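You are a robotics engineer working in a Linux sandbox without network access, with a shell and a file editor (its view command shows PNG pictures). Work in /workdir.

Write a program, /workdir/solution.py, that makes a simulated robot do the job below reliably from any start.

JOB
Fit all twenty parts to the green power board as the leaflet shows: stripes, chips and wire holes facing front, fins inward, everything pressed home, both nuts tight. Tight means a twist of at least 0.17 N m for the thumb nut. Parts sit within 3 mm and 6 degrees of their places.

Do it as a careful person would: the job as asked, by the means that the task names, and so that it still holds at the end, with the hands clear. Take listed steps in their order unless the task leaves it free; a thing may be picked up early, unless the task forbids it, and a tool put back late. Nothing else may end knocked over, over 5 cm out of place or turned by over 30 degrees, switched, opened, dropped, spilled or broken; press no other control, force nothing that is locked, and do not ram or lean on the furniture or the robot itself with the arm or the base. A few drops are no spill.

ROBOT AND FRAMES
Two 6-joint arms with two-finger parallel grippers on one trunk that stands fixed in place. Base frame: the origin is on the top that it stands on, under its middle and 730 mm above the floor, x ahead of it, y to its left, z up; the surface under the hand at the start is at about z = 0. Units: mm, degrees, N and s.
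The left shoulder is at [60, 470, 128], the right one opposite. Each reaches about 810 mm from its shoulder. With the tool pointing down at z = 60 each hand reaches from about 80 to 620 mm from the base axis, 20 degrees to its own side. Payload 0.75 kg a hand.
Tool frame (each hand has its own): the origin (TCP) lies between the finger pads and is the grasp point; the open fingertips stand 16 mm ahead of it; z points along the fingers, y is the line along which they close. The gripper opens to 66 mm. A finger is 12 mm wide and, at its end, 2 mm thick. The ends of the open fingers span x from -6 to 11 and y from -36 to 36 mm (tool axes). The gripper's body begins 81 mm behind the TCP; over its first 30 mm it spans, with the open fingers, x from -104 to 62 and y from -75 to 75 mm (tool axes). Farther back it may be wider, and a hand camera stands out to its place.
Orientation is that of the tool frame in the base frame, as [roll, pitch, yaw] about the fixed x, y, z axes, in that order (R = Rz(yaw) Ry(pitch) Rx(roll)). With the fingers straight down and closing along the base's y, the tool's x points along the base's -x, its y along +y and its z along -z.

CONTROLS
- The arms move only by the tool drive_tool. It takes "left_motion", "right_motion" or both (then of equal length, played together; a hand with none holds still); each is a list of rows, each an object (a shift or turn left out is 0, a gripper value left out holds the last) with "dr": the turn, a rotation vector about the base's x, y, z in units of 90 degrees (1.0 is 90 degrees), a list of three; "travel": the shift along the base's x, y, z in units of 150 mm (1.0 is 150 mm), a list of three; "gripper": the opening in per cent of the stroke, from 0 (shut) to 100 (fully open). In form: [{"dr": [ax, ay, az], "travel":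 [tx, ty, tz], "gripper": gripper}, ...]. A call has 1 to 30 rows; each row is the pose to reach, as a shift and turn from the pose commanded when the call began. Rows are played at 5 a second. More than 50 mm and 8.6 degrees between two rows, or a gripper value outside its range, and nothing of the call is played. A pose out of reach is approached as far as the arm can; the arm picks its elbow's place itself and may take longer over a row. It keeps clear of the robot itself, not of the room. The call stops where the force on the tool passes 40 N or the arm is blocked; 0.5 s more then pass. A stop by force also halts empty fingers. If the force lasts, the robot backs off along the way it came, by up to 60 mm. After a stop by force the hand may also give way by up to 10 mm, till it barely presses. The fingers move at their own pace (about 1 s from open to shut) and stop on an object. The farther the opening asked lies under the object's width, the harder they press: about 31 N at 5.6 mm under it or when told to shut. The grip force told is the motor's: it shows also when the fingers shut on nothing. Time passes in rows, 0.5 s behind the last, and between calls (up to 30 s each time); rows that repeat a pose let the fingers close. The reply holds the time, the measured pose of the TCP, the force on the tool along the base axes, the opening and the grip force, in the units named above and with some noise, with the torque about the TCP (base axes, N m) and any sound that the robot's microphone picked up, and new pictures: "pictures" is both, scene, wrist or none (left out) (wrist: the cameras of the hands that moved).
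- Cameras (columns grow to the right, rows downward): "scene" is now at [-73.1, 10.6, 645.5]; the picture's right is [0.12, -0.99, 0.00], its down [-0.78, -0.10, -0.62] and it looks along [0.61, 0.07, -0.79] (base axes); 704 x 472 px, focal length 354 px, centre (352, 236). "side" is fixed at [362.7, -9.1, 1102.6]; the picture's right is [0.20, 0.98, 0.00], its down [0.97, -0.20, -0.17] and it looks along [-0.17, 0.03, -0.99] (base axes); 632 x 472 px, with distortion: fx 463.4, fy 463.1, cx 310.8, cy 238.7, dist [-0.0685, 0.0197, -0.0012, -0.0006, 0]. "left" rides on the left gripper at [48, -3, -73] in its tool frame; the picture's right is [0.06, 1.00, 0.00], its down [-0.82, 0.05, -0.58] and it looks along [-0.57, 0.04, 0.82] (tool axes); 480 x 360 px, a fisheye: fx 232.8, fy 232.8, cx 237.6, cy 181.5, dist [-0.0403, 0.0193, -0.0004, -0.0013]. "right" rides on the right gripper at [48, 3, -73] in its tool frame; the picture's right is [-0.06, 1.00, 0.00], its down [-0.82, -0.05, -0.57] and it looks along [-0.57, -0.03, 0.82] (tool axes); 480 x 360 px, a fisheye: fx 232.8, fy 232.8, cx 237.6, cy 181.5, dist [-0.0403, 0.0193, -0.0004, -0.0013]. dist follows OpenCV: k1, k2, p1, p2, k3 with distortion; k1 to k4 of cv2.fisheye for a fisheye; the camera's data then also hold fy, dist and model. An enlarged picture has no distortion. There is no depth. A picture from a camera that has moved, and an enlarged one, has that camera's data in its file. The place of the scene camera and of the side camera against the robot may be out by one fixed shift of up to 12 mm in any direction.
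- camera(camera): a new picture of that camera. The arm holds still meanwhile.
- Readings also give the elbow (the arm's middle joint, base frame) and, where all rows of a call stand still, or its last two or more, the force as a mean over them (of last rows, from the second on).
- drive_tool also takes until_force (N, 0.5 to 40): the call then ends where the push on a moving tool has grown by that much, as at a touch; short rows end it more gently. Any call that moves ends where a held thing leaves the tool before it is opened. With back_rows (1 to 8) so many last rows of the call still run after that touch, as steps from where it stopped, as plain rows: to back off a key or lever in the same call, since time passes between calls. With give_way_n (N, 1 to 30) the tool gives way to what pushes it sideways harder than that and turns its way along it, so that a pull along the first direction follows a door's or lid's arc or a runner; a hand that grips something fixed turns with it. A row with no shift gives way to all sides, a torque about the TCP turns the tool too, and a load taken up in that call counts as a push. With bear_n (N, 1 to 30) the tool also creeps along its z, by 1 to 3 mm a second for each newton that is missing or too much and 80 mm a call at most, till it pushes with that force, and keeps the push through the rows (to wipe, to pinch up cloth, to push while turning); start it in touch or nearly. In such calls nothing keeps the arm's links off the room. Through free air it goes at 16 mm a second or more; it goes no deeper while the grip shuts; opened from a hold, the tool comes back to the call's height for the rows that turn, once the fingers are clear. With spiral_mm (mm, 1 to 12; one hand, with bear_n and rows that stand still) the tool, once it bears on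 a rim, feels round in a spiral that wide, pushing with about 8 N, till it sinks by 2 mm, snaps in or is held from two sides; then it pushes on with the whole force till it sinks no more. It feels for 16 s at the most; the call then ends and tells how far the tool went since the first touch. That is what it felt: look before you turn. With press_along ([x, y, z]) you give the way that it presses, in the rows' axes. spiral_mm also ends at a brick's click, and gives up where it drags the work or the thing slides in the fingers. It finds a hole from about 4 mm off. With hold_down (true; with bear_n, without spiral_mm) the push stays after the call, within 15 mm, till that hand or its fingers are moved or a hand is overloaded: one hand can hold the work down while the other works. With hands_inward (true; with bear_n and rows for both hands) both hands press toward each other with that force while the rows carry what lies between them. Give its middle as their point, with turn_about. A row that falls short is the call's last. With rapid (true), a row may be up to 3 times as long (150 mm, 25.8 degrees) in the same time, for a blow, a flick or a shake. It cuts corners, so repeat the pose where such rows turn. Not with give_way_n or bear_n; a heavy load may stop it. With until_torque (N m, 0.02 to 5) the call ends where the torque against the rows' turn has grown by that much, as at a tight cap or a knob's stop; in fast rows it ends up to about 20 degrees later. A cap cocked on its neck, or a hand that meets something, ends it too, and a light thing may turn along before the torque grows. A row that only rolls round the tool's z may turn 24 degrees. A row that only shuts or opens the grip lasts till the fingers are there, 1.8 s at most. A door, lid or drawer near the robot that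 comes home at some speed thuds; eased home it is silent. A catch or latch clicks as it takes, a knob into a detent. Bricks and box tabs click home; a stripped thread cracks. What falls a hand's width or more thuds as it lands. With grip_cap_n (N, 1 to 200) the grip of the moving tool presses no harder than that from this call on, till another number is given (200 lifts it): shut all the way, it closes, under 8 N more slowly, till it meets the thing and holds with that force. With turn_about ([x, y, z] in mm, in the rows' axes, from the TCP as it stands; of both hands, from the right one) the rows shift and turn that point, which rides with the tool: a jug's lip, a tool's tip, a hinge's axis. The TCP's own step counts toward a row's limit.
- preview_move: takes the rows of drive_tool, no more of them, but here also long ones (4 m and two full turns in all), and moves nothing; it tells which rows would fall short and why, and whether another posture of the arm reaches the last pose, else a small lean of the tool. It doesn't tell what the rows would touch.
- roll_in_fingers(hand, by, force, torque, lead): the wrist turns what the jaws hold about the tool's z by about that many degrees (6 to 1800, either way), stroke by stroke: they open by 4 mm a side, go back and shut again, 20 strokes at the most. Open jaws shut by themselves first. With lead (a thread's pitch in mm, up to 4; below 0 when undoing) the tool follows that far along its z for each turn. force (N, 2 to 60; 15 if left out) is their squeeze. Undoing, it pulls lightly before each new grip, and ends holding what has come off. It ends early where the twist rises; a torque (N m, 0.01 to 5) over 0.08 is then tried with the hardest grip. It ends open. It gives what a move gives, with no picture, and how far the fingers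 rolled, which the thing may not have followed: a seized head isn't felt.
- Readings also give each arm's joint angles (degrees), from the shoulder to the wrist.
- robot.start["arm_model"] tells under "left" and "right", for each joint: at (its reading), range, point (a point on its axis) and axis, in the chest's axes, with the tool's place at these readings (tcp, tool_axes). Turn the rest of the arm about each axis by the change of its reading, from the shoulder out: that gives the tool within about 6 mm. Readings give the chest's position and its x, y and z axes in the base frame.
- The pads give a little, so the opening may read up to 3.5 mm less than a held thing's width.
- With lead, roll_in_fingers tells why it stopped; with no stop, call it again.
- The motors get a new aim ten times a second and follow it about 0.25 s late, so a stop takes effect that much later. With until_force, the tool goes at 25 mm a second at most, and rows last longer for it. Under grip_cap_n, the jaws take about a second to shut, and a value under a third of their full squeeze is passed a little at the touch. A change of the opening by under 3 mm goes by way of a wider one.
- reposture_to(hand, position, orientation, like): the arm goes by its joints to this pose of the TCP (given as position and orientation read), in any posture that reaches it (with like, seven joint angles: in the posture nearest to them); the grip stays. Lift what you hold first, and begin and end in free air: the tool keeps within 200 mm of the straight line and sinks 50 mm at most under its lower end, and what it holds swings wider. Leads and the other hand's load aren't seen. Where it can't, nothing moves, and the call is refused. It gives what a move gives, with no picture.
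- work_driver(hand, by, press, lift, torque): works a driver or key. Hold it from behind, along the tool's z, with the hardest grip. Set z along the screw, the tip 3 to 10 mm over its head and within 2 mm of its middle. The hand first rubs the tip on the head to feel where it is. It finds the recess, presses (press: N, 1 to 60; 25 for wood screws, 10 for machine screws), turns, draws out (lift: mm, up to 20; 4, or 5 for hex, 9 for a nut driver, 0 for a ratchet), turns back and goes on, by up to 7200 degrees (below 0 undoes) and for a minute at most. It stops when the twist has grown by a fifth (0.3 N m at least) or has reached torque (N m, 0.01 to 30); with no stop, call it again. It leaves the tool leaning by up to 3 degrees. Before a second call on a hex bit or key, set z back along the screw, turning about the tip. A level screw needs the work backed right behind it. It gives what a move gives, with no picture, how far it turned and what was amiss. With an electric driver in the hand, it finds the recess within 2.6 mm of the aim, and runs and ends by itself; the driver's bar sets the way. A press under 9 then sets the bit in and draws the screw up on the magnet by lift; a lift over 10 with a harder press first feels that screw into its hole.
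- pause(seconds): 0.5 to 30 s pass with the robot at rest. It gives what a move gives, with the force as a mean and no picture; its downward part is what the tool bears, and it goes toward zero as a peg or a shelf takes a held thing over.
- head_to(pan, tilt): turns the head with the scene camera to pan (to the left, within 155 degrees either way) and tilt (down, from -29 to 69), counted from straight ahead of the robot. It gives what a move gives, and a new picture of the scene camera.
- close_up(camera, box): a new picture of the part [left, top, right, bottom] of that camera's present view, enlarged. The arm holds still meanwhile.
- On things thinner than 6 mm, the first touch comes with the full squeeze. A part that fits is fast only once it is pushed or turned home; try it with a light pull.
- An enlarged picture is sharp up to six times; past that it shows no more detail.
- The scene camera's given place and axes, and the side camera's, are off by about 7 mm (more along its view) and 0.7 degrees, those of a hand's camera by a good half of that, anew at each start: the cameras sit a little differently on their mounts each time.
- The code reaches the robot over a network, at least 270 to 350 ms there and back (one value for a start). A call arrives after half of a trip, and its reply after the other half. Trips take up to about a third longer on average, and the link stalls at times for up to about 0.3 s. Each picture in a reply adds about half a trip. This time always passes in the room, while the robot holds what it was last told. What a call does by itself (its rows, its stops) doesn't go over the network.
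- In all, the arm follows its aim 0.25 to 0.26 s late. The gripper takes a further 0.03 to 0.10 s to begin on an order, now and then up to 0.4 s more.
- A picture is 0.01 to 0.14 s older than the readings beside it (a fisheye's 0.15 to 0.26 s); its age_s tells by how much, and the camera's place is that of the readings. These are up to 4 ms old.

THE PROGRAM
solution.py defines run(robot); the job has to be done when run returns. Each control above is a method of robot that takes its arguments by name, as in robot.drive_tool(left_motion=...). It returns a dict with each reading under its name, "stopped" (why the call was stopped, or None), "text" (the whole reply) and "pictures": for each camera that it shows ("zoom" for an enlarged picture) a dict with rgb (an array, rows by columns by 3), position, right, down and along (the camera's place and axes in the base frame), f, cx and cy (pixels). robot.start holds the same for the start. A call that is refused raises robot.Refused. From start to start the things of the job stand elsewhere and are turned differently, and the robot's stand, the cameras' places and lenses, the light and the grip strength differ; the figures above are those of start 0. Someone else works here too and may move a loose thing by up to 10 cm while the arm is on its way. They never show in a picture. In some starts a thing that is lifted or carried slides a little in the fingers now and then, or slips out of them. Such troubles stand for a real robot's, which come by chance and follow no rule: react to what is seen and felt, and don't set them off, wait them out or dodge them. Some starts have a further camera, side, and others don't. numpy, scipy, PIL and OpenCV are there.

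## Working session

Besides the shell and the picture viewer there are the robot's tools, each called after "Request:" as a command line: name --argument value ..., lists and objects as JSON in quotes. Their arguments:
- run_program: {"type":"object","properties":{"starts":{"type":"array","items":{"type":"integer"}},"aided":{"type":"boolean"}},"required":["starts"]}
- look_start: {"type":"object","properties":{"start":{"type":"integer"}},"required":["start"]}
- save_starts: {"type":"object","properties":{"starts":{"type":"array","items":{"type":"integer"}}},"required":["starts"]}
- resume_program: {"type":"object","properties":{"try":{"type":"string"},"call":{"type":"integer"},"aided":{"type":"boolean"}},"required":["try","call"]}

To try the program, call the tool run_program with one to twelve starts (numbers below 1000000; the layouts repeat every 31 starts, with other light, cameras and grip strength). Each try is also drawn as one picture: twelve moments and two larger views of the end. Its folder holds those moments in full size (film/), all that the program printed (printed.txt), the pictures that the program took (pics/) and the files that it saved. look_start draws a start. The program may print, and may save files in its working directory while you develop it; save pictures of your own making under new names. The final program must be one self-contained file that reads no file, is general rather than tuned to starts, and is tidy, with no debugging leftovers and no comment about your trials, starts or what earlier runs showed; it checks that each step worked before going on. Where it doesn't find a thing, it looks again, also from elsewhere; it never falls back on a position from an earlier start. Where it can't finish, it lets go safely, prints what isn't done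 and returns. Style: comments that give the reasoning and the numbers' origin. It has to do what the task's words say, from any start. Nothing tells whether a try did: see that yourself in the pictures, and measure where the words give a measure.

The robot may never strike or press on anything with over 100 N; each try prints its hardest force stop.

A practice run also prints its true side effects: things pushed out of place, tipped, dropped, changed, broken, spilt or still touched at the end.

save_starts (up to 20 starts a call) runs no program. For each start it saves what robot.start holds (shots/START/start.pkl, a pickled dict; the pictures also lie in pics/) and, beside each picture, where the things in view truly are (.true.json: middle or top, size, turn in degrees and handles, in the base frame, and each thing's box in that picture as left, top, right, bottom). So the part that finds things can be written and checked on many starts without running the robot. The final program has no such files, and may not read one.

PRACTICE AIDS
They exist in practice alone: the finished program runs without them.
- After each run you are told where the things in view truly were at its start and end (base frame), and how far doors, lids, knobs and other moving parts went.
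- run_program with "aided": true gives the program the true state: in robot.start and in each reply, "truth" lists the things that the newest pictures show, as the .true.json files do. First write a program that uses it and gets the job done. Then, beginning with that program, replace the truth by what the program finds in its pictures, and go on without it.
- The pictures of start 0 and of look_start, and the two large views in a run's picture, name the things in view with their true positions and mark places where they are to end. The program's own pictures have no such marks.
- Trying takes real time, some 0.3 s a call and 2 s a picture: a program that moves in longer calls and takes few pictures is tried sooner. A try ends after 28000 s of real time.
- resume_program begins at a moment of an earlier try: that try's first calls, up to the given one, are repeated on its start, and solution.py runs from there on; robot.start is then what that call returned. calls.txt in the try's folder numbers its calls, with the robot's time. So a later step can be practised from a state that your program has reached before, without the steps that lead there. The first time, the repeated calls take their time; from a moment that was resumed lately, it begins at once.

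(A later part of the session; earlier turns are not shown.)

```bash
cd /workdir; cat src/h_job.py
```

```text
# ------------------------------------------------------------------------------------------------
# The hands' work
# ------------------------------------------------------------------------------------------------

ROLL = 150.0               # how far the wrist rolls either way in a stroke; its stops lie at 175
TIGHT = 0.24               # N m beyond the wrist's friction: 0.17 is asked for, and the fingers slip from about 0.3


class Hands:
    """Getting about, and measuring parts with the hands' cameras."""

    def __init__(self, robot):
        self.link = Link(robot)
        self.arms = {side: Arm(self.link, side) for side in ('left', 'right')}
        self.bench = Bench(self.link)

    def dump(self):  #DBG
        return dict(arms={s: {k: v for k, v in a.__dict__.items() if k not in ('link', 'held')} for s, a in self.arms.items()}, held={s: a.held and ([p.shape for p in self.bench.parts].index(a.held[0]), a.held[1]) for s, a in self.arms.items()}, parts=[(p.T, p.state, p.tried, p.strayed) for p in self.bench.parts], bench={k: getattr(self.bench, k) for k in ('T', 'head', 'eye')}, views=[dbg_pack(v) for v in self.bench.first_views] if DBG.views else [], n=DBG.n)  #DBG

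    def lowest(self, arm, tool):
        return min(apply(T, shape.points)[:, 2].min() if k else (T @ TIPS)[2, 3] - 4
                   for k, (shape, T) in enumerate(arm.carried(tool)))

    def rise(self, arm):
        """Gets the hand into free air."""
        if arm.meets:
            arm.meets = False
            if not arm.held:
                arm.move(arm.tool() @ pose(z=-70), pace=15, free=False)
            arm.swing(pose(270, -270 * arm.sense, 230) @ DOWN)
        tool = arm.tool()
        short = CLEAR - self.lowest(arm, tool)
        if short > 8:
            arm.move(arm.within_reach(raised(tool, short + 4)), pace=25)

    def travel(self, arm, T, opening=None):
        """Up, across and down to T."""
        self.rise(arm)
        short = CLEAR - self.lowest(arm, T)
        if short > 8:
            arm.move(arm.within_reach(raised(T, short)), opening)
            arm.move(arm.within_reach(T), pace=25)
        else:
            arm.move(arm.within_reach(T), opening)

    def park(self, arm):
        """Up and outward, where the arm hides neither the board nor a mat from the head."""
        if not arm.parked:
            self.rise(arm)
            arm.move(pose(350, -500 * arm.sense, 280) @ DOWN, opening=40)
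            arm.parked = True

    def call_up(self, arm):
        """Clears the way for an arm. The first time, it looks at the board and at its mat from high up."""
        for other in self.arms.values():
            if other is not arm:
                self.park(other)
        if len(arm.fixes) < 2:
            self.rise(arm)
            for support, aside in (('board', pose(-40, -60 * arm.sense)), (arm.side, pose())):
                T = self.bench.T[support] @ aside
                for shift in ((-40, 0, 160), (-70, 20, 190)):
                    arm.move(pose(*(T[:3, 3] + shift)) @ DOWN, opening=FULL_OPENING)
                    if arm.take_bearings(self.bench.on(support), T):
                        break
                else:
                    raise Trouble('no bearings')

    def bearings(self, arm, support, near, but=None):
        view = arm.take_bearings(self.bench.on(support, but), pose(*near[:2, 3], self.bench.T[support][2, 3]))
        if not view:
            raise Trouble('no bearings')
        return view

    def measure_part(self, arm, part, others, T, pivot, doubt, view=None):
        """Fits a part, thought to be at T, in the given picture of the hand's camera or in a close one."""
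        tool = arm.tool()
        view = view or arm.view(apply(inv(tool), corners(part.shape, T, 4)))
        fit = Fit([view], [(part.shape, T)], others + arm.carried(tool)[:1], pivot, doubt)
        dbg_fit('part', fit, view)  #DBG
        return fit

    def measure_hold(self, arm, part, others, doubt):
        """Finds how the part sits in the fingers. It may have slid, or pivoted between them."""
        tool = arm.tool()
        T = tool @ arm.held[1]
        view = arm.view(apply(inv(tool), corners(part.shape, T, 6)))
        arm.check_hold()
        for doubt in (doubt, [2.5, 1, 5, 2, 6, 2], [3, 1, 8, 2, 16, 2], [5, 2, 6, 8, 10, 8]):
            fit = self.measure_part(arm, part, others, T, tool @ TIPS, doubt, view)
            if fit.quality > 0.55:
                arm.held = (part.shape, inv(tool) @ fit.move @ T)
                note('  hold', unstep(inv(TIPS) @ arm.held[1] @ part.planned @ TIPS))  #DBG
                return view
        raise Trouble('it is not seen in the fingers')

    def seat(self, arm, part, height):
        """How far the part stands off its place, as a step; None if it isn't seen there.

        Its holes leave it little play but in height: it is about that high, or stands on its pins.
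        """
        place = self.bench.place(part)
        view, others = self.bearings(arm, 'board', place, part), self.bench.on('board', part)
        if norm(view.T[:3, 3] - place[:3, 3]) > 170:
            view = arm.view(apply(inv(arm.tool()), corners(part.shape, place, 10)))
        fits = [(self.measure_part(arm, part, others, raised(place, h), place, [0.5, 0.5, 2, 2, 2, 2], view), h)
                for h in (height, height + 5)]
        fit, height = max(fits, key=lambda pair: pair[0].quality)
        note('  SITS' if arm.held else 'RESULT', part.name, 'q%.2f' % fit.quality, fit.step + (0, 0, height, 0, 0, 0))  #DBG
        return fit.step + (0, 0, height, 0, 0, 0) if fit.quality > 0.55 else None

    def sits(self, arm, part, height=0.0):
        off = self.seat(arm, part, height)
        return off is not None and norm(off[:2]) < 2 and off[2] < height + 2.3 and norm(off[3:]) < 5


class Searching(Hands):
    """Finding a part that has fallen or been moved."""

    def candidates(self, view, part, spot, ways):
        """Poses that the part may have near a spot, fitted to the view; the likeliest first."""
        known, ground = self.bench.everything(part), self.bench.ground(spot)
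        usual = (self.bench.T[part.side] @ part.rest, self.bench.place(part))
        poses = [T for T in usual if norm(T[:2, 3] - spot[:2]) < 25 + part.shape.radius]
        # It may also lie on top of other parts.
        for height in (ground, spot[2]) if spot[2] > ground + 12 else (ground,):
            poses += guesses(view, part.shape, ways, spot, height, known)
        return self.refined([view], part, poses, [2, 2, 2, 7, 7, 7])

    def refined(self, views, part, poses, doubt):
        """(fit, pose) pairs, best first. Edges alone are misled by stripes, colours alone by a shadow."""
        known = self.bench.everything(part)
        fits = [(Fit(views, [(part.shape, T)], known, pose(*apply(T, part.shape.middle)), doubt), T) for T in poses]
        return sorted(((fit, fit.move @ T) for fit, T in fits), reverse=True,
                      key=lambda pair: pair[0].quality * sum(explained(v, part.shape, pair[1], known)[0] for v in views))

    def settle(self, part, view, close, poses, ways):
        """The part's pose from a first view, the poses that it suggests and a close view; None if it isn't there."""
        known, middle = self.bench.everything(part), apply(poses[0], part.shape.middle)
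        poses = poses[:4] + [T for _, T in self.candidates(close, part, middle * (1, 1, 0), ways)[:4]]
        _, T = self.refined([view, close], part, poses, [3, 3, 4, 5, 5, 5])[0]
        poses = [T, *(T @ turn for turn in part.doubles)]
        _, T = self.refined([view, close], part, [poses[likeliest([view, close], part.shape, poses, known)]], [1, 1, 1, 4, 4, 4])[0]
        fit, T = self.refined([close], part, [T], [1, 1, 1, 1, 1, 1])[0]
        dbg_fit('found', fit, close, np.r_[explained(close, part.shape, T, known), apply(T, part.shape.middle), T[2, :3]])  #DBG
        self.last = fit, T  #DBG
        return T if fit.quality > 0.6 and fit.count > 50 and explained(close, part.shape, T, known)[1] > 0.1 else None

    def hover(self, point, height):
        """Brings the nearer hand over a point, and lets it take bearings if a support is in view."""
        arm = min(self.arms.values(), key=lambda arm: arm.outward(pose(*point))[1])
        self.call_up(arm)
        self.travel(arm, pose(*point[:2], height) @ DOWN, FULL_OPENING)
        with contextlib.suppress(Trouble):
            self.bearings(arm, self.bench.nearest(point + (60, 0, 0)), pose(*point))
        return arm

    def examine(self, part, view, spot, ways):
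        """Tells whether the part lies at a spot of a view. A hand's camera has to bear it out from above."""
        found = self.candidates(view, part, spot, ways)
        dbg_fit('guess', found[0][0], view)  #DBG
        if max(fit.quality for fit, _ in found) < 0.4:
            return False
        middle = apply(found[0][1], part.shape.middle)
        arm = self.hover(middle, CLEAR + 22)
        close = arm.view(apply(inv(arm.tool()), corners(part.shape, found[0][1], part.shape.radius)))
        T = self.settle(part, view, close, [T for _, T in found], ways)
        if T is None:
            return False
        part.T, part.state = T, 'stray'
        for state, usual, rise in (('packed', self.bench.T[part.side] @ part.rest, 0), ('set', self.bench.place(part), part.stop)):
            # Its pins or its thread hold it if it stands this near; all turns of a nut are alike.
            offs = [unstep(inv(usual) @ T @ twin) for twin in part.twins]
            if any(norm(off[:2]) < 2.5 and off[2] < rise + 2.3 and norm(off[3:5]) < 5 and abs(off[5]) < 16 for off in offs):
                part.T, part.state = raised(usual, max(0, offs[0][2]) if rise else 0), state
        part.strayed |= part.state == 'stray'
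        note('FOUND', part.name, part.state, unstep(part.T))  #DBG
        return True

    def locate(self, part):
        """Looks with the head, and then with the hands behind whatever may hide the part from it."""
        bench, ways = self.bench, ways_to_lie(part.shape)
        for arm in self.arms.values():
            self.park(arm)
        for side in self.arms:
            with contextlib.suppress(Trouble):
                bench.find_mat(side, bench.T[side], 50, 20)
        spots_seen = bench.sightings(part)[:5]
        note('SPOTS', np.array(spots_seen).round().tolist())  #DBG
        views = [bench.view(spot + (20 + 1.5 * part.shape.radius) * np.vstack([np.eye(3), -np.eye(3)])) for spot in spots_seen]
        if any(self.examine(part, view, spot, ways) for view, spot in zip(views, spots_seen)):
            return
        stations = [bench.T['board'][:3, 3] + (x, y, 0) for x in (-190, -50, 80) for y in (-230, -80, 80, 230)]
        stations += [bench.T[side][:3, 3] + (x, 0, 0) for side in self.arms for x in (-110, 50)]
        for point in sorted(stations, key=lambda point: norm(point[:2] - part.T[:2, 3])):
            arm = self.hover(point, 200)
            known = bench.everything(part) + arm.carried(arm.tool())
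            near = [spot for _, spot in spots(arm.view(), part.shape, known, count=3)
                    if norm(spot[:2] - point[:2]) < 160 and spot[2] < CLEAR]
            views = [arm.view(apply(inv(arm.tool()), corners(part.shape, pose(*spot), 20))) for spot in near]
            if any(self.examine(part, view, spot, ways) for view, spot in zip(views, near)):
                return
        raise Trouble('it is nowhere to be seen')


class Fetching(Searching):
    """Getting a part into a grip that suits its place."""

    def choose_route(self, part):
        for route in routes(part, self.arms.values(), self.bench):
            if route[1:] and route[1] and meeting(part, [(grip.arm, grip.pose) for grip in route]) is None:
                continue
            if route[0].arm.clears_itself(part.T @ route[0].pose):
                twin = (route[-1] or route[0]).twin
                part.T = part.T @ twin
                note('GRIP', part.name, [g and (g.arm.side, round(float(g.cost), 1), g.width, unstep(inv(twin) @ g.pose @ TIPS @ inv(DOWN)).round().astype(int).tolist()) for g in route])  #DBG
                return [grip and grip._replace(pose=inv(twin) @ grip.pose) for grip in route]
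        raise Trouble('no grip reaches it')

    def sight(self, arm, part):
        """Looks at the part that is to be picked. In its mat it can only be shifted and turned a little."""
        if part.state == 'packed':
            view = self.bearings(arm, part.side, part.T)
            fit = self.measure_part(arm, part, self.bench.on(part.side, part), part.T, part.T, [1.5, 1.5, 0.3, 0.2, 0.2, 2], view)
        else:
            with contextlib.suppress(Trouble):
                self.bearings(arm, self.bench.nearest(part.T[:3, 3]), part.T)
            middle = pose(*apply(part.T, part.shape.middle))
            for doubt in (2.5, 9):            # away from the supports, the hand is less sure of where it is
                fit = self.measure_part(arm, part, self.bench.everything(part), part.T, middle, [doubt] * 3 + [2] * 3)
                if fit.quality > 0.65:
                    break
        if fit.quality < 0.55:
            raise Trouble('it is not where it was')
        part.T = fit.move @ part.T

    def shut_on(self, arm, part, T, grip):
        """Grips the part that stands at T. The fingers draw it into line, but not along their faces."""
        arm.grip(0)
        note('  shut', unstep(inv(T @ grip.pose @ TIPS) @ arm.tool() @ TIPS), 'width', grip.width, arm.get('opening'))  #DBG
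        if not max(0.3, grip.width - 6) < arm.get('opening') < grip.width + 3:
            arm.grip(grip.opening)
            raise Trouble('the fingers did not get it')
        off = unstep(inv(T @ grip.pose @ TIPS) @ arm.tool() @ TIPS) * (1, 0, 1, 0, 1, 0)
        arm.held, part.state = (part.shape, inv(grip.pose @ TIPS @ step(off) @ inv(TIPS))), 'held'
        part.planned = grip.pose  #DBG

    def pick(self, part, grip):
        arm, tips, packed = grip.arm, TIPS[:3, 3], part.state == 'packed'
        tool = part.T @ grip.pose
        part.tried.append(tool)
        # The hand comes down as steeply as it can with a finger on either side.
        up = (0, 0, 1) - tool[2, 1] * tool[:3, 1]
        up /= norm(up)
        over = ((apply(part.T, part.shape.points) - apply(tool, tips)) @ up).max()
        self.travel(arm, pose(*up * (over + 24)) @ tool, grip.opening)
        self.sight(arm, part)
        arm.home_in(pose(*up * 9) @ part.T @ grip.pose, tips, 3)
        self.sight(arm, part)
        goal = part.T @ grip.pose
        goal = goal @ pose(yaw=DBG.askew)  #DBG
        if norm(arm.home_in(goal, tips, 1.3)) > 5:
            raise Trouble('the fingers did not get down to it')
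        if not packed and apply(goal, tips)[2] < self.bench.ground(goal[:3, 3]) + 2:
            arm.press(raised(goal, -2), 2, tips)          # only the touch tells the height well enough for a flat thing
        self.shut_on(arm, part, part.T, grip)
        gripped = arm.tool()
        if packed and part.binds and not DBG.norock:
            # A long slot grips what is drawn a little askew; rocking lets the mat fall free each time it passes square.
            arm.drive([raised(arm.command, 1.2 * k) @ pose(yaw=2.5 * np.sin(k * np.pi / 3)) for k in range(1, 19)])
        arm.move(raised(gripped, 25), pace=8, free=False)
        if packed and not self.mat_stayed(arm, part):
            arm.move(gripped, pace=8, free=False)
            arm.held = None
            arm.grip(grip.opening)
            raise Trouble('its mat came along')

    def mat_stayed(self, arm, part):
        """The mats are light: a part that binds in its hole takes its mat along."""
        view = arm.view()
        fit = Fit([view], self.bench.on(part.side), arm.carried(arm.tool()), pose(*part.T[:3, 3]), [1.5, 1.5, 2, 0.7, 0.7, 0.7])
        dbg_fit('stayed', fit, view)  #DBG
        return fit.quality > 0.5 and norm(fit.step[:3]) < 8 and norm(fit.step[3:]) < 3.5

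    def hand_over(self, part, giver, grip):
        taker, tips = grip.arm, TIPS[:3, 3]
        T = meeting(part, [(giver, inv(giver.held[1])), (taker, grip.pose)])
        if T is None:
            raise Trouble('the hands cannot meet')
        self.rise(giver)
        giver.meets = True
        giver.swing(T @ inv(giver.held[1]))
        self.measure_hold(giver, part, [], [1.5, 0.8, 3, 1.5, 3, 1.5])
        T = giver.tool() @ giver.held[1]
        over = -apply(inv(grip.pose @ TIPS), part.shape.points)[:, 2].min()
        taker.grip(grip.opening)
        taker.swing(T @ grip.pose @ pose(z=-over - 40))
        taker.meets = True
        # Neither arm has bearings in this posture, so the taker goes by what it sees of the part and the other's fingers.
        for back, doubt in ((over + 40, [7, 7, 7, 3, 3, 3]), (over + 8, [2.5, 2.5, 2.5, 2, 2, 2]), (7, [1.5] * 6)):
            if back < over + 40:
                taker.home_in(T @ grip.pose @ pose(z=-back), tips, 3, 3, 2)
            things, tool = giver.carried(T @ inv(giver.held[1])), taker.tool()
            view = taker.view(apply(inv(tool), corners(part.shape, T, 5 + 3 * doubt[0])))
            fit = Fit([view], things, taker.carried(tool), pose(*apply(T, part.shape.middle)), doubt)
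            dbg_fit('meet', fit, view)  #DBG
            if fit.quality < 0.45:
                raise Trouble('the other hand does not see it')
            T = fit.move @ T
        taker.home_in(T @ grip.pose, tips, 1.5)
        giver.check_hold()
        self.shut_on(taker, part, T, grip)
        giver.held = None
        giver.grip(opened(giver.get('opening')))
        self.park(giver)
        self.measure_hold(taker, part, [], [2, 1, 2, 3, 3, 3])

    def fetch(self, part):
        """Gives the arm that then holds the part ready for fitting."""
        if part.state == 'stray': dbg_state('stray%d' % self.bench.parts.index(part), self)  #DBG
        route = self.choose_route(part)
        for grip in filter(None, reversed(route)):
            self.call_up(grip.arm)
        self.pick(part, route[0])
        if not route[-1]:
            raise Trouble('it has to be gripped anew')
        if route[1:]:
            self.hand_over(part, route[0].arm, route[1])
        return route[-1].arm

    def lay_down(self, arm):
        """Puts what the hand holds on the bare table in front of the board."""
        T = pose(*self.bench.bare() - (0, 50 * arm.sense)) @ DOWN
        self.travel(arm, raised(T, 12 - self.lowest(arm, T)))
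        arm.move(raised(T, 1 - self.lowest(arm, T)), pace=5, free=False)
        arm.held = None
        arm.grip(opened(arm.get('opening')))


class Fitting(Fetching):
    """Putting a part into its place."""

    def sight_place(self, arm, part, doubt):
        self.bearings(arm, 'board', self.bench.place(part))
        return self.measure_hold(arm, part, self.bench.on('board'), doubt)

    def turn_round(self, arm, part, double):
        """Takes it that the held part is this double of what it seemed, and offers it to its place that way."""
        arm.held = (part.shape, arm.held[1] @ double)
        note('  TURNED ROUND')  #DBG
        if strain(arm, self.over_place(arm, part, 0), opened(arm.get('opening'), 8), self.bench.on('board')) == np.inf:
            raise Trouble('it is held the wrong way round')
        self.travel(arm, self.over_place(arm, part, part.travel + 24))

    def over_place(self, arm, part, height):
        """The tool's pose that holds the part so high over its place."""
        return raised(self.bench.place(part), height) @ inv(arm.held[1])

    def height(self, arm, part):
        return (inv(self.bench.place(part)) @ arm.tool() @ arm.held[1])[2, 3]

    def sink(self, arm, part):
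        """Lowers the part step by step till it is home or stands on something. Gives its height then."""
        height = self.height(arm, part)
        while True:
            goal = max(height - 7, part.stop - 1)
            arm.move(self.over_place(arm, part, goal), pace=5, free=False)
            before, height = height, self.height(arm, part)
            note('    sink', unstep(inv(self.bench.place(part)) @ arm.tool() @ arm.held[1]), arm.get('force'))  #DBG
            if height < part.stop + 1 or before - height < 2 or height - goal > 4:
                return height

    def snapped(self):
        """A part snaps as it goes home, and pops if it is pulled out again."""
        return self.link.heard.rfind('snap') > self.link.heard.rfind('pop')

    def press_home(self, arm, part):
        """Presses a part that has found its holes. A clip takes 12 to 15 N, other parts next to nothing."""
        home = raised(arm.tool(), min(0, part.stop - self.height(arm, part)))
        for force in (12, 18, 25) if part.snaps else (6, 14):
            if not self.snapped():
                arm.press(home, force, arm.held[1][:3, 3])
                note('    pressed', force, self.height(arm, part), arm.get('mean force'), self.link.heard)  #DBG
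            if self.snapped() or not part.snaps:
                arm.slacken()
                if self.snapped() or self.sits(arm, part, part.stop):
                    return True
        return False

    def insert(self, arm, part):
        self.link.heard = ''
        self.travel(arm, self.over_place(arm, part, part.travel + 24))
        if part.strayed and part.doubles:
            view, tool = self.sight_place(arm, part, [1.5, 0.8, 3, 1.5, 3, 1.5]), arm.tool()
            poses = [tool @ arm.held[1] @ turn for turn in (np.eye(4), *part.doubles)]
            if best := likeliest([view], part.shape, poses, self.bench.on('board') + arm.carried(tool)[:1]):
                self.turn_round(arm, part, part.doubles[best - 1])
        for count, spiral in enumerate((3, 4, 5, 4)):
            # What tells the two ways round apart may be hidden, as the relay's pins are.
            if count == 2 and part.strayed and len(part.doubles) == 1:
                self.turn_round(arm, part, part.doubles[0])
            self.sight_place(arm, part, [1.5, 0.8, 3, 1.5, 3, 1.5])
            arm.home_in(self.over_place(arm, part, part.travel + 8), arm.held[1][:3, 3], 2, 3)
            self.sight_place(arm, part, [0.7, 0.5, 1.5, 1, 1.5, 1])
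            arm.home_in(self.over_place(arm, part, part.travel + 4), arm.held[1][:3, 3], 0.8, 3, 4)
            if self.sink(arm, part) > part.travel - 2.5 and not self.snapped():
                arm.drive([arm.command] * 3, bear_n=15 if part.snaps else 9, spiral_mm=spiral, press_along=[0, 0, -1])
                note('    SPIRAL', self.height(arm, part))  #DBG
                if not self.snapped() and part.stop + 4 < self.height(arm, part) < part.travel - 2:
                    self.sink(arm, part)
            if (self.snapped() or self.height(arm, part) < part.travel - 1.5) and self.press_home(arm, part):
                arm.held, part.T, part.state = None, raised(self.bench.place(part), part.stop), 'set'
                return
            note('    RETRY')  #DBG
            arm.move(raised(arm.tool(), part.travel + 12 - self.height(arm, part)), pace=6, free=False)
        raise Trouble('it would not go in')

    def stroke(self, arm, friction):
        """Turns the gripped nut as far as the wrist goes. Tells whether it became tight."""
        start, twists = arm.tool()[:2, 3], [0.0]
        while arm.rolled() < ROLL - 8:
            if twists[-1] < 0.08 and not arm.roll(ROLL - arm.rolled(), until_torque=0.15)['stopped']:
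                friction.append(float(arm.get('ft_torque')[2]))
                break
            # A stop may have other causes, so the twist is read while the nut is turned on slowly.
            arm.roll(6, pace=3)
            twists.append(arm.get('ft_torque')[2] - np.clip(np.median(friction or [0.08]), 0.03, 0.12))
            note('    twist %.2f' % twists[-1], np.round(friction, 2), arm.rolled(), arm.get('opening'), norm(arm.tool()[:2, 3] - start))  #DBG
            if min(twists[-2:]) > TIGHT - 0.04 and twists[-1] + twists[-2] > 2 * TIGHT:
                return True
            # Fingers that slip on the nut soon slide off it.
            if twists[-1] < max(twists) - 0.07 or norm(arm.tool()[:2, 3] - start) > 4:
                break
        return False

    def screw(self, arm, part):
        """Runs the nut down with strokes of the wrist. The robot's own rolling wanders off so low a nut."""
        place, axis, friction = self.bench.place(part), (0, 0, TIPS[2, 3]), []
        height = part.T[2, 3] - place[2, 3]

        def around_nut():
            """The nut has to lie on the wrist's axis, which passes a little beside the fingertips' middle."""
            return pose(*apply(place, (0, 0, height + 6)), yaw_of(arm.tool() @ DOWN)) @ DOWN @ pose(z=-axis[2])

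        for _ in range(18):
            if arm.get('opening') > 28:
                arm.home_in(around_nut(), axis, 1.2, 2, 4)
                arm.grip(0)
            if not 18 < arm.get('opening') < 26:
                raise Trouble('the fingers did not get the nut')
            if height > part.stop - 1.5:
                arm.press(arm.tool(), 3, axis)            # till the thread has caught, the nut only lies on its post
            else:
                arm.slacken()
            tight = self.stroke(arm, friction)
            arm.slacken(opening=36)
            if not tight:
                if norm(arm.miss(around_nut(), axis)[:2]) > 3:
                    arm.home_in(around_nut(), axis, 2, 4)
                arm.roll(-ROLL - arm.rolled())
            off = self.seat(arm, part, height)
            if off is None or norm(off[:2]) > 2.5:
                raise Trouble('the nut is not on its post')
            height = off[2]
            note('    nut at %.2f' % height, tight)  #DBG
            if tight and height < 1.2:
                return
        raise Trouble('the nut would not screw down')

    def let_go(self, arm, part):
        if arm.get('gripper_force') > 5:
            arm.grip(arm.get('opening') + 9)
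        over = self.bench.place(part)[2, 3] + part.top + 12 - (arm.tool() @ TIPS)[2, 3]
        arm.move(raised(arm.tool(), over), pace=10, free=False)
        if not self.sits(arm, part):
            raise Trouble('it does not sit right')


class Job(Fitting):
    def prepare(self):
        for attempt, tilt in enumerate((56, 50, 62)):
            try:
                for arm in self.arms.values():
                    self.park(arm)
                    arm.measure_mount()
                return self.bench.survey(tilt)
            except Trouble:
                if attempt == 2:
                    raise

    def holder(self):
        return next((arm for arm in self.arms.values() if arm.held), None)

    def free_hands(self):
        """Lets go of everything, so that nothing falls, and lifts the hands clear."""
        for arm in sorted(self.arms.values(), key=lambda arm: bool(arm.held)):
            if arm.held:
                self.lay_down(arm)
            elif arm.get('gripper_force') > 5 and arm.get('opening') > 0.3:
                arm.slacken(opening=arm.get('opening') + 9)
            self.park(arm)

    def attempt(self, part):
        """Fits a part from whatever state it is in."""
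        if part.state == 'lost':
            self.free_hands()
            self.locate(part)
        if part.state == 'set':
            arm = self.return_to(part)
        else:
            arm = self.fetch(part)
            self.insert(arm, part)
        if part.stop:
            self.screw(arm, part)
        self.let_go(arm, part)
        part.T, part.state = self.bench.place(part), 'fitted'

    def return_to(self, part):
        """Brings an open hand back over a part that is in its place already. Gives the arm."""
        grips = fitting_grips(part, self.arms.values(), self.bench)
        if not grips:
            raise Trouble('no grip reaches it')
        arm, tool = grips[0].arm, part.T @ grips[0].pose
        self.call_up(arm)
        self.travel(arm, raised(tool, part.top + 12), max(grips[0].opening, 36))
        self.bearings(arm, 'board', part.T)
        return arm

    def complete(self, part):
        for attempt in range(8):
            try:
                return self.attempt(part)
            except Trouble as trouble:
                note('TROUBLE', part.name, trouble); print('TROUBLE', DBG.n, part.name, trouble)  #DBG
                part.state, reason = 'lost', trouble
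                if 'bearings' in str(trouble):
                    for arm in self.arms.values():
                        arm.fixes = arm.fixes[:1]
        raise Trouble(f'{part.name}: {reason}')

    def inspect(self):
        """Looks over the board for parts that have left their places. What the head doubts, a hand looks at."""
        bench = self.bench
        for arm in self.arms.values():
            self.park(arm)
        view = bench.view(corners(bench.shapes['board'], bench.T['board'], 10))
        for part in bench.parts:
            if part.state == 'fitted':
                fit = Fit([view], [(part.shape, part.T)], bench.on('board', part), part.T, [0.7, 0.7, 1, 2, 2, 2])
                if fit.quality < 0.62 or norm(fit.step[:3]) > 2.5:
                    dbg_fit('inspect', fit, view); note('DOUBTED', part.name)  #DBG
                    if not self.sits(self.hover(part.T[:3, 3], CLEAR + 22), part):
                        part.state = 'lost'

    def undone(self):
        return [part for part in self.bench.parts if part.state != 'fitted']

    def assemble(self):
        """Fits the parts in their order. One that has fallen may have knocked others out."""
        for _ in range(30):
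            if not self.undone():
                return
            part = self.undone()[0]
            dbg_state('before%d' % self.bench.parts.index(part), self)  #DBG
            self.complete(part)
            if part.strayed or not self.undone():
                self.inspect()
```

```bash
cd /workdir; cat src/b_see.py; cat dev/bench_loc.py; cat dev/cases.py; cat src/z_dbg.py
```

```text
# ------------------------------------------------------------------------------------------------
# Finding modelled things in pictures
# ------------------------------------------------------------------------------------------------

def camera_pose(picture):
    T = np.eye(4)
    T[:3, :3] = Rotation.from_matrix(np.array([picture[k] for k in ('right', 'down', 'along')]).T).as_matrix()
    T[:3, 3] = picture['position']
    return T


class View:
    """A picture without distortion, and the pose that its camera is taken to have."""

    def __init__(self, picture, T):
        self.rgb = cv2.GaussianBlur(picture['rgb'].astype(np.float32), (0, 0), 0.7)
        self.f, self.centre, self.T = picture['f'], np.array([picture['cx'], picture['cy']]), T
        self.size = np.array(self.rgb.shape[1::-1])
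        self.raw = picture['rgb']  #DBG

    def project(self, points):
        p = apply(inv(self.T), points)
        return self.f * p[..., :2] / np.maximum(p[..., 2:], 1.0) + self.centre

    def rays(self, pixels):
        d = np.c_[(pixels - self.centre) / self.f, np.ones(len(pixels))] @ self.T[:3, :3].T
        return d / norm(d, axis=1)[:, None]

    def holds(self, pixels, margin=3):
        return ((pixels > margin) & (pixels < self.size - margin)).all(-1)

    def read(self, pixels):
        """Colours at a two-dimensional array of places; a pixel's middle lies at .5."""
        return cv2.remap(self.rgb, (pixels - 0.5).astype(np.float32), None, cv2.INTER_CUBIC,
                         borderMode=cv2.BORDER_REPLICATE)


def tint(rgb):
    """Log colour, with brightness counting little: it changes with shade, the hue hardly does."""
    logs = np.log(np.maximum(rgb, 0) + 12)
    return logs - 0.6 * logs.mean(-1, keepdims=True)


class Trace:
    """Points on the edges of `things` that the view should show, and the edges found near them."""

    def __init__(self, view, things, others, spacing=4.0, most=900):
        self.view = view
        eye, ends, self.source = view.T[:3, 3], [], []
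        for shape, T in things:
            towards = apply(inv(T), eye) - shape.points[shape.ends[:, 0]]
            lit = (shape.faces * towards[:, None]).sum(2) > 0
            shown = shape.ends[(lit[:, 0] != lit[:, 1]) | (shape.sharp & lit.all(1))]
            ends.append(apply(T, shape.points)[shown])
            self.source.append(shown)
        ends = np.vstack(ends)
        depth = apply(inv(view.T), ends.mean(1))[:, 2]
        pixels = view.project(ends)
        seen = (depth > 20) & (pixels.max(1) > 0).all(1) & (pixels.min(1) < view.size).all(1)
        across = np.cross(ends[:, 1] - ends[:, 0], (ends.mean(1) - eye) / norm(ends.mean(1) - eye, axis=1)[:, None])
        lengths = np.r_[0, np.cumsum(seen * norm(across, axis=1) * view.f / np.maximum(depth, 20))]
        marks = np.arange(spacing / 2, lengths[-1], spacing)
        edge = np.searchsorted(lengths, marks) - 1
        share = (marks - lengths[edge]) / (lengths[edge + 1] - lengths[edge])
        direction = ends[edge, 1] - ends[edge, 0]
        points = ends[edge, 0] + share[:, None] * direction
        pixels = view.project(points)
        along = view.project(points + 1e-3 * direction) - pixels
        normals = along[:, ::-1] * (1, -1) / np.maximum(norm(along, axis=1), 1e-12)[:, None]
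        keep = np.nonzero(view.holds(pixels))[0]
        sides = np.vstack([pixels[keep] + s * normals[keep] for s in (0, -1, 1)])
        distance, colour, _ = cast(things + others, eye, view.rays(sides))
        free = np.nonzero(distance[:len(keep)] > norm(points[keep] - eye, axis=1) - 0.3)[0]
        free = free[np.linspace(0, len(free) - 1, min(most, len(free))).astype(int)]
        keep, colour = keep[free], colour.reshape(3, -1, 3)[:, free]
        self.points, self.pixels, self.normals = points[keep], pixels[keep], normals[keep]
        self.edge, self.share = edge[keep], share[keep]
        self.contrast = tint(colour[2]) - tint(colour[1])

    def slopes(self, pivot):
        """How far each point moves across its edge, in pixels, per unit of a step made at `pivot`."""
        local = apply(inv(pivot), self.points)
        moved = [self.view.project(apply(pivot @ step(0.01 * e), local)) for e in np.eye(6)]
        return np.stack([((m - self.pixels) * self.normals).sum(1) / 0.01 for m in moved], 1)

    def measure(self, reach, folds=True):
        """Offsets and weights of the likeliest edges within `reach` pixels of each point.

        Folds within one colour are faint and would be drawn to a stronger edge next to them, so
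        they are of use only once the pose is nearly right.
        """
        s = np.arange(-reach - 3, reach + 4.0)
        line = self.pixels[:, None] + s[:, None] * self.normals[:, None]
        aside = self.normals[:, None, ::-1] * (1, -1)
        rgb = sum(self.view.read(line + t * aside) for t in (-1.5, 0, 1.5)) / 3
        rise = norm(rgb[:, 3:-1] - rgb[:, 1:-3], axis=2)
        left, mid, right = rise[:, :-2], rise[:, 1:-1], rise[:, 2:]
        peak = (mid > left) & (mid >= right) & self.view.holds(line[:, 3:-3], 1)
        offset = s[3:-3] + 0.5 * (left - right) / np.minimum(left - 2 * mid + right, -1e-6)
        strength = (mid / (rgb[:, 3:-3].mean(2) + 40)) ** 2
        # An edge between two known colours has to change the right way; a fold may change either way.
        change = tint(rgb[:, 5:-1]) - tint(rgb[:, 1:-5])
        contrast = np.nan_to_num(self.contrast)[:, None]
        agree = (change * contrast).sum(2) / (norm(change, axis=2) * norm(contrast, axis=2) + 1e-6)
        known = norm(contrast, axis=2) > 0.05
        self.sure = known[:, 0] | np.isnan(self.contrast[:, 0])
        trust = np.where(known, np.clip(0.35 + 0.8 * agree, 0.03, 1), np.where(self.sure[:, None], 0.7, 0.3 * folds))
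        weight = peak * trust * strength / (strength + 0.12 ** 2)
        best = np.argsort(-weight, axis=1)[:, :5 + int(reach) // 8]
        return np.take_along_axis(offset * peak, best, 1), np.take_along_axis(weight, best, 1)


def match(slopes, offsets, weights, blur, starts, stiffness, centre):
    """Moves each of the steps `starts` to where the edges agree best; gives them and their scores.

    Each point is drawn to the found edges within about `blur` pixels; a spring of the given
    stiffness ties the step to `centre`. Neighbouring points err together, so they count a fraction.
    """
    steps, count = starts, 0.3
    for _ in range(4):
        gap = offsets - (steps @ slopes.T)[..., None]
        pull = weights * np.exp(-0.5 * (gap / blur) ** 2)
        total = pull.sum(2) + 0.15
        hold = count * pull.sum(2) / total / blur ** 2
        information = np.einsum('hn,ni,nj->hij', hold, slopes, slopes, optimize=True) + stiffness
        force = count * ((pull * gap).sum(2) / total / blur ** 2) @ slopes - (steps - centre) @ stiffness
        steps = steps + np.linalg.solve(information, force[..., None])[..., 0]
    spring = 0.5 * np.einsum('hi,ij,hj->h', steps - centre, stiffness, steps - centre)
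    return steps, count * np.log(total / 0.15).sum(1) - spring, information


class Fit:
    """Shifts and turns `things` as one until their edges lie on those in the views.

    `sigma` is how far they may be off, as a step (mm, degrees) made at the pose `pivot`. The result
    has `move` (to multiply their poses with), `step`, `error` (its standard deviations), `count`
    (the edge points in view) and `quality` (the share of them that the picture bears out).
    """

    def __init__(self, views, things, others, pivot, sigma):
        sigma = np.array(sigma, float)
        stiffness = np.diag(sigma ** -2.0)
        self.step, self.error, self.move = np.zeros(6), sigma, np.eye(4)
        self.count = self.quality = self.score = 0
        random = np.random.default_rng(0)
        for stage in range(4):
            moved = [(shape, self.move @ T) for shape, T in things]
            self.traces = [Trace(view, moved, others, most=(350, 500, 900, 900)[stage]) for view in views]
            self.traces = [t for t in self.traces if len(t.points) > 8]
            if not self.traces:
                return
            slopes = np.vstack([t.slopes(self.move @ pivot) for t in self.traces])
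            width = (1.0, 0.25, 0.0, 0.0)[stage]
            doubt = np.percentile(norm(slopes * sigma, axis=1), 80) * width
            found = [t.measure(int(np.clip(2.5 * doubt, 5, 90)), folds=stage == 3) for t in self.traces]
            offsets, weights = (np.vstack(f) for f in zip(*found))
            steps, blur = np.zeros((1, 6)), max(doubt / 4, (1.5, 1.5, 1.5, 0.9)[stage])
            if width:
                # Try many steps drawn from the doubt, and follow the most promising ones.
                steps = np.vstack([steps, random.normal(size=(1500, 6)) * sigma * width])
                grid = np.arange(-100, 101.0)
                table = (weights[:, None] * np.exp(-0.5 * ((offsets[:, None] - grid[:, None]) / blur) ** 2)).sum(2)
                at = np.clip((steps @ slopes.T).round().astype(int) + 100, 0, 200)
                scores = np.log(table + 0.15)[np.arange(len(slopes)), at].sum(1)
                steps = steps[np.r_[0, np.argsort(-scores)[:24]]]
            while True:
                steps, scores, information = match(slopes, offsets, weights, blur, steps, stiffness, -self.step)
                best = np.argsort(-scores)[:max(4, len(steps) * 2 // 3)]
                steps, scores, information = steps[best], scores[best], information[best]
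                if blur <= (2.5, 1.2, 0.8, 0.6)[stage]:
                    break
                blur *= 0.65
            self.step = unstep(step(self.step) @ step(steps[0]))
            self.move = pivot @ step(self.step) @ inv(pivot)
        sure = np.concatenate([t.sure for t in self.traces])
        gap = offsets - (slopes @ steps[0])[:, None]
        self.borne = (weights * (np.abs(gap) < 1.2)).max(1) > 0.25
        self.count, self.quality = sure.sum(), self.borne[sure].sum() / max(sure.sum(), 1)
        self.error, self.score = np.sqrt(np.diag(inv(information[0]))), scores[0]


def find(view, things, pivot, reach, yaws, grain, ground=(), cover=()):
    """Rough search for `things` within `reach` of `pivot`, turned about it by any of `yaws`.

    The picture is redrawn as seen from above on the plane of the pivot, at `grain` mm a pixel, and
    compared by colour with the model drawn the same way, on a rim of `ground`; what `cover` hides is
    left out. Gives (misfit, move) pairs, the best first.
    """
    eye, origin = view.T[:3, 3], pivot[:3, 3]
    corners = np.vstack([apply(T, shape.points) for shape, T in things])
    cast_down = eye + (corners - eye) * ((origin[2] - eye[2]) / (corners[:, 2:] - eye[2]))
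    half = min(int(norm(cast_down - origin, axis=1).max() / grain) + 4, 80)
    shift = int(reach / grain)

    def plane(n):
        x, y = np.mgrid[-n:n + 1, -n:n + 1] * grain
        return origin + np.stack([x, y, 0 * x], -1)

    pixels = view.project(plane(half + shift))
    hidden = cast(cover, eye, view.rays(pixels.reshape(-1, 2)))[2].reshape(pixels.shape[:2]) >= 0
    seen = cv2.erode((view.holds(pixels) & ~hidden).astype(np.float32), np.ones((3, 3)))
    image = cv2.GaussianBlur(tint(view.read(pixels)), (0, 0), 0.6) * seen[..., None]
    rays = plane(half).reshape(-1, 3) - eye
    rays /= norm(rays, axis=1)[:, None]
    results = []
    for yaw in yaws:
        turn = pose(*origin, yaw) @ pose(*-origin)
        _, colour, which = cast([(shape, turn @ T) for shape, T in things] + list(ground), eye, rays)
        mask = ((which >= 0) & (which < len(things))).reshape(2 * half + 1, -1).astype(np.float32)
        if ground:
            mask = cv2.dilate(mask, np.ones((7, 7))) * (which >= 0).reshape(mask.shape)
        model = (np.nan_to_num(tint(colour)).reshape(*mask.shape, 3) * mask[..., None]).astype(np.float32)

        def total(a, b):
            return cv2.matchTemplate(a.astype(np.float32), b.astype(np.float32), cv2.TM_CCORR)

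        # Mean squared difference over the pixels in view, less most of what a colour cast explains.
        count = total(seen, mask)
        square = total((image ** 2).sum(2), mask) - 2 * total(image, model) + total(seen, (model ** 2).sum(2))
        count_safe = np.maximum(count, 1)
        bias = sum((total(image[..., c], mask) - total(seen, model[..., c])) ** 2 for c in range(3))
        misfit = (square - 0.7 * bias / count_safe) / count_safe
        misfit[count < max(0.6 * count.max(), 1)] = np.inf
        i, j = np.unravel_index(np.argmin(misfit), misfit.shape)
        results.append((misfit[i, j], pose((i - shift) * grain, (j - shift) * grain) @ turn))
    return sorted(results, key=lambda r: r[0])


class Surprise:
    """Which of a grid of pixels look more like a lost thing than like the `known` things.

    `before` is an earlier view from the same place and the things that have left it since; it
    explains what has no model. `gain` holds one map for each of the thing's colours.
    """

    def __init__(self, view, pixels, shape, known, before=None):
        eye, self.rays = view.T[:3, 3], view.rays(pixels.reshape(-1, 2))
        self.distance, expected, _ = cast(known, eye, self.rays)
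        seen = tint(view.read(pixels)).reshape(-1, 3)
        plain = (expected == FOAM).all(1) | (expected == GREEN).all(1)
        gauge = plain if plain.sum() > 200 else np.isfinite(self.distance)
        if gauge.any():
            seen -= np.median((seen - tint(expected))[gauge], 0)
        unlike = np.nan_to_num(norm(seen - tint(expected), axis=1), nan=1.0)
        if before:
            earlier, gone = before
            change = seen - tint(earlier.read(earlier.project(eye + 500 * self.rays).reshape(pixels.shape))).reshape(-1, 3)
            change = norm(change - np.median(change, 0), axis=1)
            unlike = np.where(cast(gone, eye, self.rays)[2] >= 0, unlike, np.minimum(unlike, change))
        self.palette = np.unique(shape.colours, axis=0)
        misfit = norm(seen[:, None] - tint(self.palette), axis=2)
        gain = np.minimum(unlike, 0.5)[:, None] - np.minimum(misfit, 0.5)
        self.gain = (gain * view.holds(pixels, 0).reshape(-1, 1)).reshape(*pixels.shape[:2], -1)


def spots(view, shape, known, before=None, count=5):
    """The points on the known things in front of which the lost thing is likeliest seen, and how plainly."""
    pixels = np.stack(np.meshgrid(*(np.arange(1.0, size, 2) for size in view.size)), -1)
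    surprise = Surprise(view, pixels, shape, known, before)
    points = (view.T[:3, 3] + surprise.rays * np.minimum(surprise.distance, 1e4)[:, None]).reshape(*pixels.shape[:2], 3)
    radius = shape.radius * view.f / np.median(surprise.distance) / 2
    gain = np.maximum(surprise.gain.max(2), -0.1) * np.isfinite(surprise.distance).reshape(pixels.shape[:2])
    gain = cv2.GaussianBlur(gain, (0, 0), 0.3 * radius)
    for _ in range(count):
        i, j = np.unravel_index(np.argmax(gain), gain.shape)
        if gain[i, j] < 0.03:
            return
        yield gain[i, j], points[i, j]
        gain[norm(pixels - pixels[i, j], axis=2) < 3 * radius] = 0


def guesses(view, shape, ways, spot, ground, known, before=None, count=8):
    """The likeliest poses of a thing seen in front of the point `spot` that lies at the height `ground`.

    Each way to lie is drawn at every 15 degrees and shifted over the picture.
    """
    eye, half, shift = view.T[:3, 3], 15, 13
    centre = view.project(spot)

    def on_ray(pixel, height):
        ray = view.rays(pixel[None])[0]
        return eye + ray * (height - eye[2]) / ray[2]

    def grid(n):
        return centre + grain * np.stack(np.meshgrid(*[np.arange(-n, n + 1)] * 2), -1)

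    distance = norm(on_ray(centre, ground + 12) - eye)
    grain = 1.15 * shape.radius * view.f / distance / half
    surprise = Surprise(view, grid(half + shift), shape, known, before)
    # A known thing that stands in front may hide it.
    hidden = (surprise.distance < distance - shape.radius / 2).reshape(*surprise.gain.shape[:2], 1)
    gain = np.where(hidden, np.maximum(surprise.gain, 0), surprise.gain)
    windows = np.lib.stride_tricks.sliding_window_view(gain, (2 * half + 1, 2 * half + 1), (0, 1))
    windows, rays, found = windows.reshape((2 * shift + 1) ** 2, -1), view.rays(grid(half).reshape(-1, 2)), []
    for (way, rests), yaw in itertools.product(ways, range(0, 360, 15)):
        height = ground + apply(way, shape.middle)[2]
        colour = cast([(shape, pose(*on_ray(centre, height)[:2], ground, yaw) @ way)], eye, rays)[1]
        scores = windows @ (colour == surprise.palette[:, None]).all(2).ravel()
        pixel = grid(shift).reshape(-1, 2)[np.argmax(scores)]
        found.append((scores.max() * (1.0 if rests else 0.92), pose(*on_ray(pixel, height)[:2], ground, yaw) @ way))
    best = []
    for _, T in sorted(found, key=lambda f: -f[0])[:300]:
        # Of poses that differ little, or only by the thing's own likeness to itself, the first will do.
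        if len(best) < count and all(unlikeness(shape, T, other) > 0.12 * shape.radius for other in best):
            best.append(T)
    return best


def window(view, points, count):
    """A grid of pixels over the points, and the area in square millimetres that each stands for."""
    pixels = view.project(points)
    area = np.prod(np.ptp(pixels, axis=0) / count * norm(points.mean(0) - view.T[:3, 3]) / view.f)
    return np.stack(np.meshgrid(*np.linspace(pixels.min(0), pixels.max(0), count).T), -1), area


def explained(view, shape, T, known):
    """How much better a thing at T explains the colours than the known things do: in all, and on average."""
    pixels, area = window(view, corners(shape, T), 50)
    surprise = Surprise(view, pixels, shape, known)
    distance, colour, _ = cast([(shape, T)], view.T[:3, 3], surprise.rays)
    own = (colour[:, None] == surprise.palette).all(2) & (distance < surprise.distance)[:, None]
    gain = surprise.gain.reshape(own.shape)[own]
    return area * gain.sum(), gain.sum() / max(len(gain), 1)


def likeliest(views, shape, poses, others):
    """Of poses at which a thing has much the same outline, the index of the one whose colours fit best.

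    The first is kept unless another explains clearly more, by the worth of a few square millimetres.
    """
    misfits = np.zeros(len(poses))
    for view in views:
        eye, (grid, area) = view.T[:3, 3], window(view, corners(shape, poses[0]), 90)
        rays, seen = view.rays(grid.reshape(-1, 2)), tint(view.read(grid)).reshape(-1, 3)
        drawn = np.array([tint(cast([(shape, T), *others], eye, rays)[1]) for T in poses])
        telling = (np.ptp(drawn, axis=0).max(1) > 0.1) & view.holds(grid).ravel()
        misfits += area * np.minimum(norm(seen - drawn, axis=2), 0.8)[:, telling].sum(1)
    note('  likeliest', misfits)  #DBG
    return int(np.argmin(misfits)) if misfits.min() < 0.85 * misfits[0] - 1.5 else 0


def unlikeness(shape, A, B):
    """How far the corners of a thing's solids at pose A lie from the nearest of their colour at pose B."""
    groups = [np.vstack([s.points for s in shape.solids if s.colour == colour]) for colour in {s.colour for s in shape.solids}]
    return max(cdist(apply(A, points), apply(B, points)).min(1).mean() for points in groups)
import os; os.environ['OMP_NUM_THREADS']='1'; os.environ['OPENBLAS_NUM_THREADS']='1'
from cases import *
import sys,time,multiprocessing as mp
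cv2.setNumThreads(1)
C=list(cases([os.path.basename(p) for p in sorted(glob.glob('/workdir/runs/'+sys.argv[1]+'_*')) if os.path.exists(p+'/log.txt')]))
def one(k):
    t=time.time(); job,part,view,close,spot=load(C[k]); ways=ways_to_lie(part.shape); known=job.bench.everything(part)
    found=job.candidates(view,part,spot,ways); ok=job.settle(part,view,close,[T for _,T in found],ways); fit,T=job.last
    e=explained(close,part.shape,T,known); e0=explained(view,part.shape,found[0][1],known)
    print(k,C[k][1][:12],'OK' if ok is not None else '--','head q%.2f g%.2f'%(found[0][0].quality,e0[1]),'| q%.2f n%d g%.2f'%(fit.quality,fit.count,e[1]),'gap %.1f'%gap(apply(T,part.shape.points),known),apply(T,part.shape.middle).round(),T[2,:3].round(1),'%.0fs'%(time.time()-t),flush=True)
    close.name=str(k); im=overlay(close,[(part.shape,T)],known,scale=1,crop=True); im.thumbnail((240,240)); ImageDraw.Draw(im).text((2,2),str(k),fill=(255,255,0)); return im
ks=[int(a) for a in sys.argv[2:]] or range(len(C))
with mp.Pool(2) as p: sheet(p.map(one,ks,1),width=1500)
from off import *
def cases(runs):
    for r in runs:
        L=open(f'/workdir/runs/{r}/log.txt').read().split('\n'); name=None; g=None
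        sts=sorted(glob.glob(f'/workdir/runs/{r}/s*.state'))
        for l in L:
            m=re.search(r'(DROPPED|GRIP) ([a-z ]+[a-z]( \d)?)',l)
            if m: name=m.group(2)
            if 'fit guess' in l: g=int(l.split()[0])
            if 'fit found' in l:
                n=int(l.split()[0]); st=[s for s in sts if int(os.path.basename(s)[1:5])<=n][-1]
                yield r,name,g,n,st
def load(c):
    r,name,g,n,st=c
    job=job_from(pickle.load(open(st,'rb'))); b=job.bench; part=next(p for p in b.parts if p.name==name); part.state='lost'
    view=saved(f'/workdir/runs/{r}/f{g:04d}_guess.pkl'); close=saved(f'/workdir/runs/{r}/f{n:04d}_found.pkl')
    ray=view.rays(view.size[None]/2.); d=cast(b.everything(part),view.T[:3,3],ray)[0][0]
    return job,part,view,close,view.T[:3,3]+ray[0]*min(d,1200)
if __name__=='__main__':
    for k,c in enumerate(cases([os.path.basename(p) for p in sorted(glob.glob('/workdir/runs/03[3-6]_*')) if os.path.exists(p+'/log.txt')])): print(k,c[0][:3],c[0][-2:],c[1][:12],c[2],c[3],end=' | ')
import pickle as _pk, time as _tm
from PIL import Image as _Im, ImageDraw as _Dr
np.set_printoptions(precision=2, suppress=True, linewidth=200)
class DBG:
    data = []; n = 0; pics = 0; t = 0.0; save = True; views = False; norock = False; askew = 0; log = open('log.txt', 'w')
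def note(*a):
    print(DBG.n, '%.0fs' % DBG.t, *a, file=DBG.log, flush=True)
def dbg_call(name, kw, r):
    DBG.n += 1; DBG.t = r.get('time_s', DBG.t)
    if name in ('close_up', 'camera', 'head_to', 'preview_move'):
        if r.get('heard'): note('   heard', r['heard'])
        return
    h = kw.get('hand') or ('left' if 'left_motion' in kw else 'right')
    opts = {k: v for k, v in kw.items() if not k.endswith('_motion')}
    note('  ', name[:5], h[0], len(kw.get(h + '_motion', [])), opts or '', r[h + '_position'], 'F', r[h + '_force'], 'o', r[h + '_opening'], r[h + '_gripper_force'], r['stopped'] or '', *[f'{k}={v}' for k, v in r.items() if not k.startswith(('left_', 'right_', 'chest', 'head', 'text', 'time_s', 'stopped', 'pictures')) and 'joints allow' not in k], *([r[h + '_mean force']] if h + '_mean force' in r and 'bear_n' in kw else []))
def dbg_fit(tag, fit, view, extra=''):
    note('  fit', tag, 'q%.2f' % fit.quality, fit.count, fit.step, extra if len(extra) else '', '+-', fit.error)
    if DBG.save:
        _pk.dump(dict(T=view.T, f=view.f, centre=view.centre, traces=[(t.pixels.astype(np.float32)) for t in getattr(fit, 'traces', [])], borne=getattr(fit, 'borne', None), rgb=cv2.imencode('.jpg', view.raw[..., ::-1], [1, 93])[1]), open(f'f{DBG.n:04d}_{tag}.pkl', 'wb'))
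def dbg_state(tag, obj):
    link = obj.link; robot = link.robot; link.robot = None; rd = link.reading
    link.reading = {k: v for k, v in rd.items() if k != 'pictures'}
    try: _pk.dump(obj.dump(), open(f's{DBG.n:04d}_{tag}.state', 'wb'))
    finally: link.robot = robot; link.reading = rd
IDS = {(399, 444): 31, (313, 389): 32, (325, 367): 33, (274, 316): 34, (361, 424): 35, (340, 323): 36, (313, 278): 37, (283, 309): 38, (307, 285): 39, (401, 393): 40, (248, 387): 41, (392, 448): 42}
def start_id(robot):
    p = robot.start['left_position']; k = min(IDS, key=lambda k: abs(k[0] - p[0]) + abs(k[1] - p[1])); return IDS[k]
def dbg_pack(view):
    return dict(T=view.T, f=view.f, centre=view.centre, traces=[], borne=None, rgb=cv2.imencode('.jpg', view.raw[..., ::-1], [1, 95])[1])
def dbg_unpack(d):
    return View(dict(rgb=cv2.imdecode(d['rgb'], 1)[..., ::-1].copy(), f=d['f'], cx=d['centre'][0], cy=d['centre'][1]), d['T'])
```

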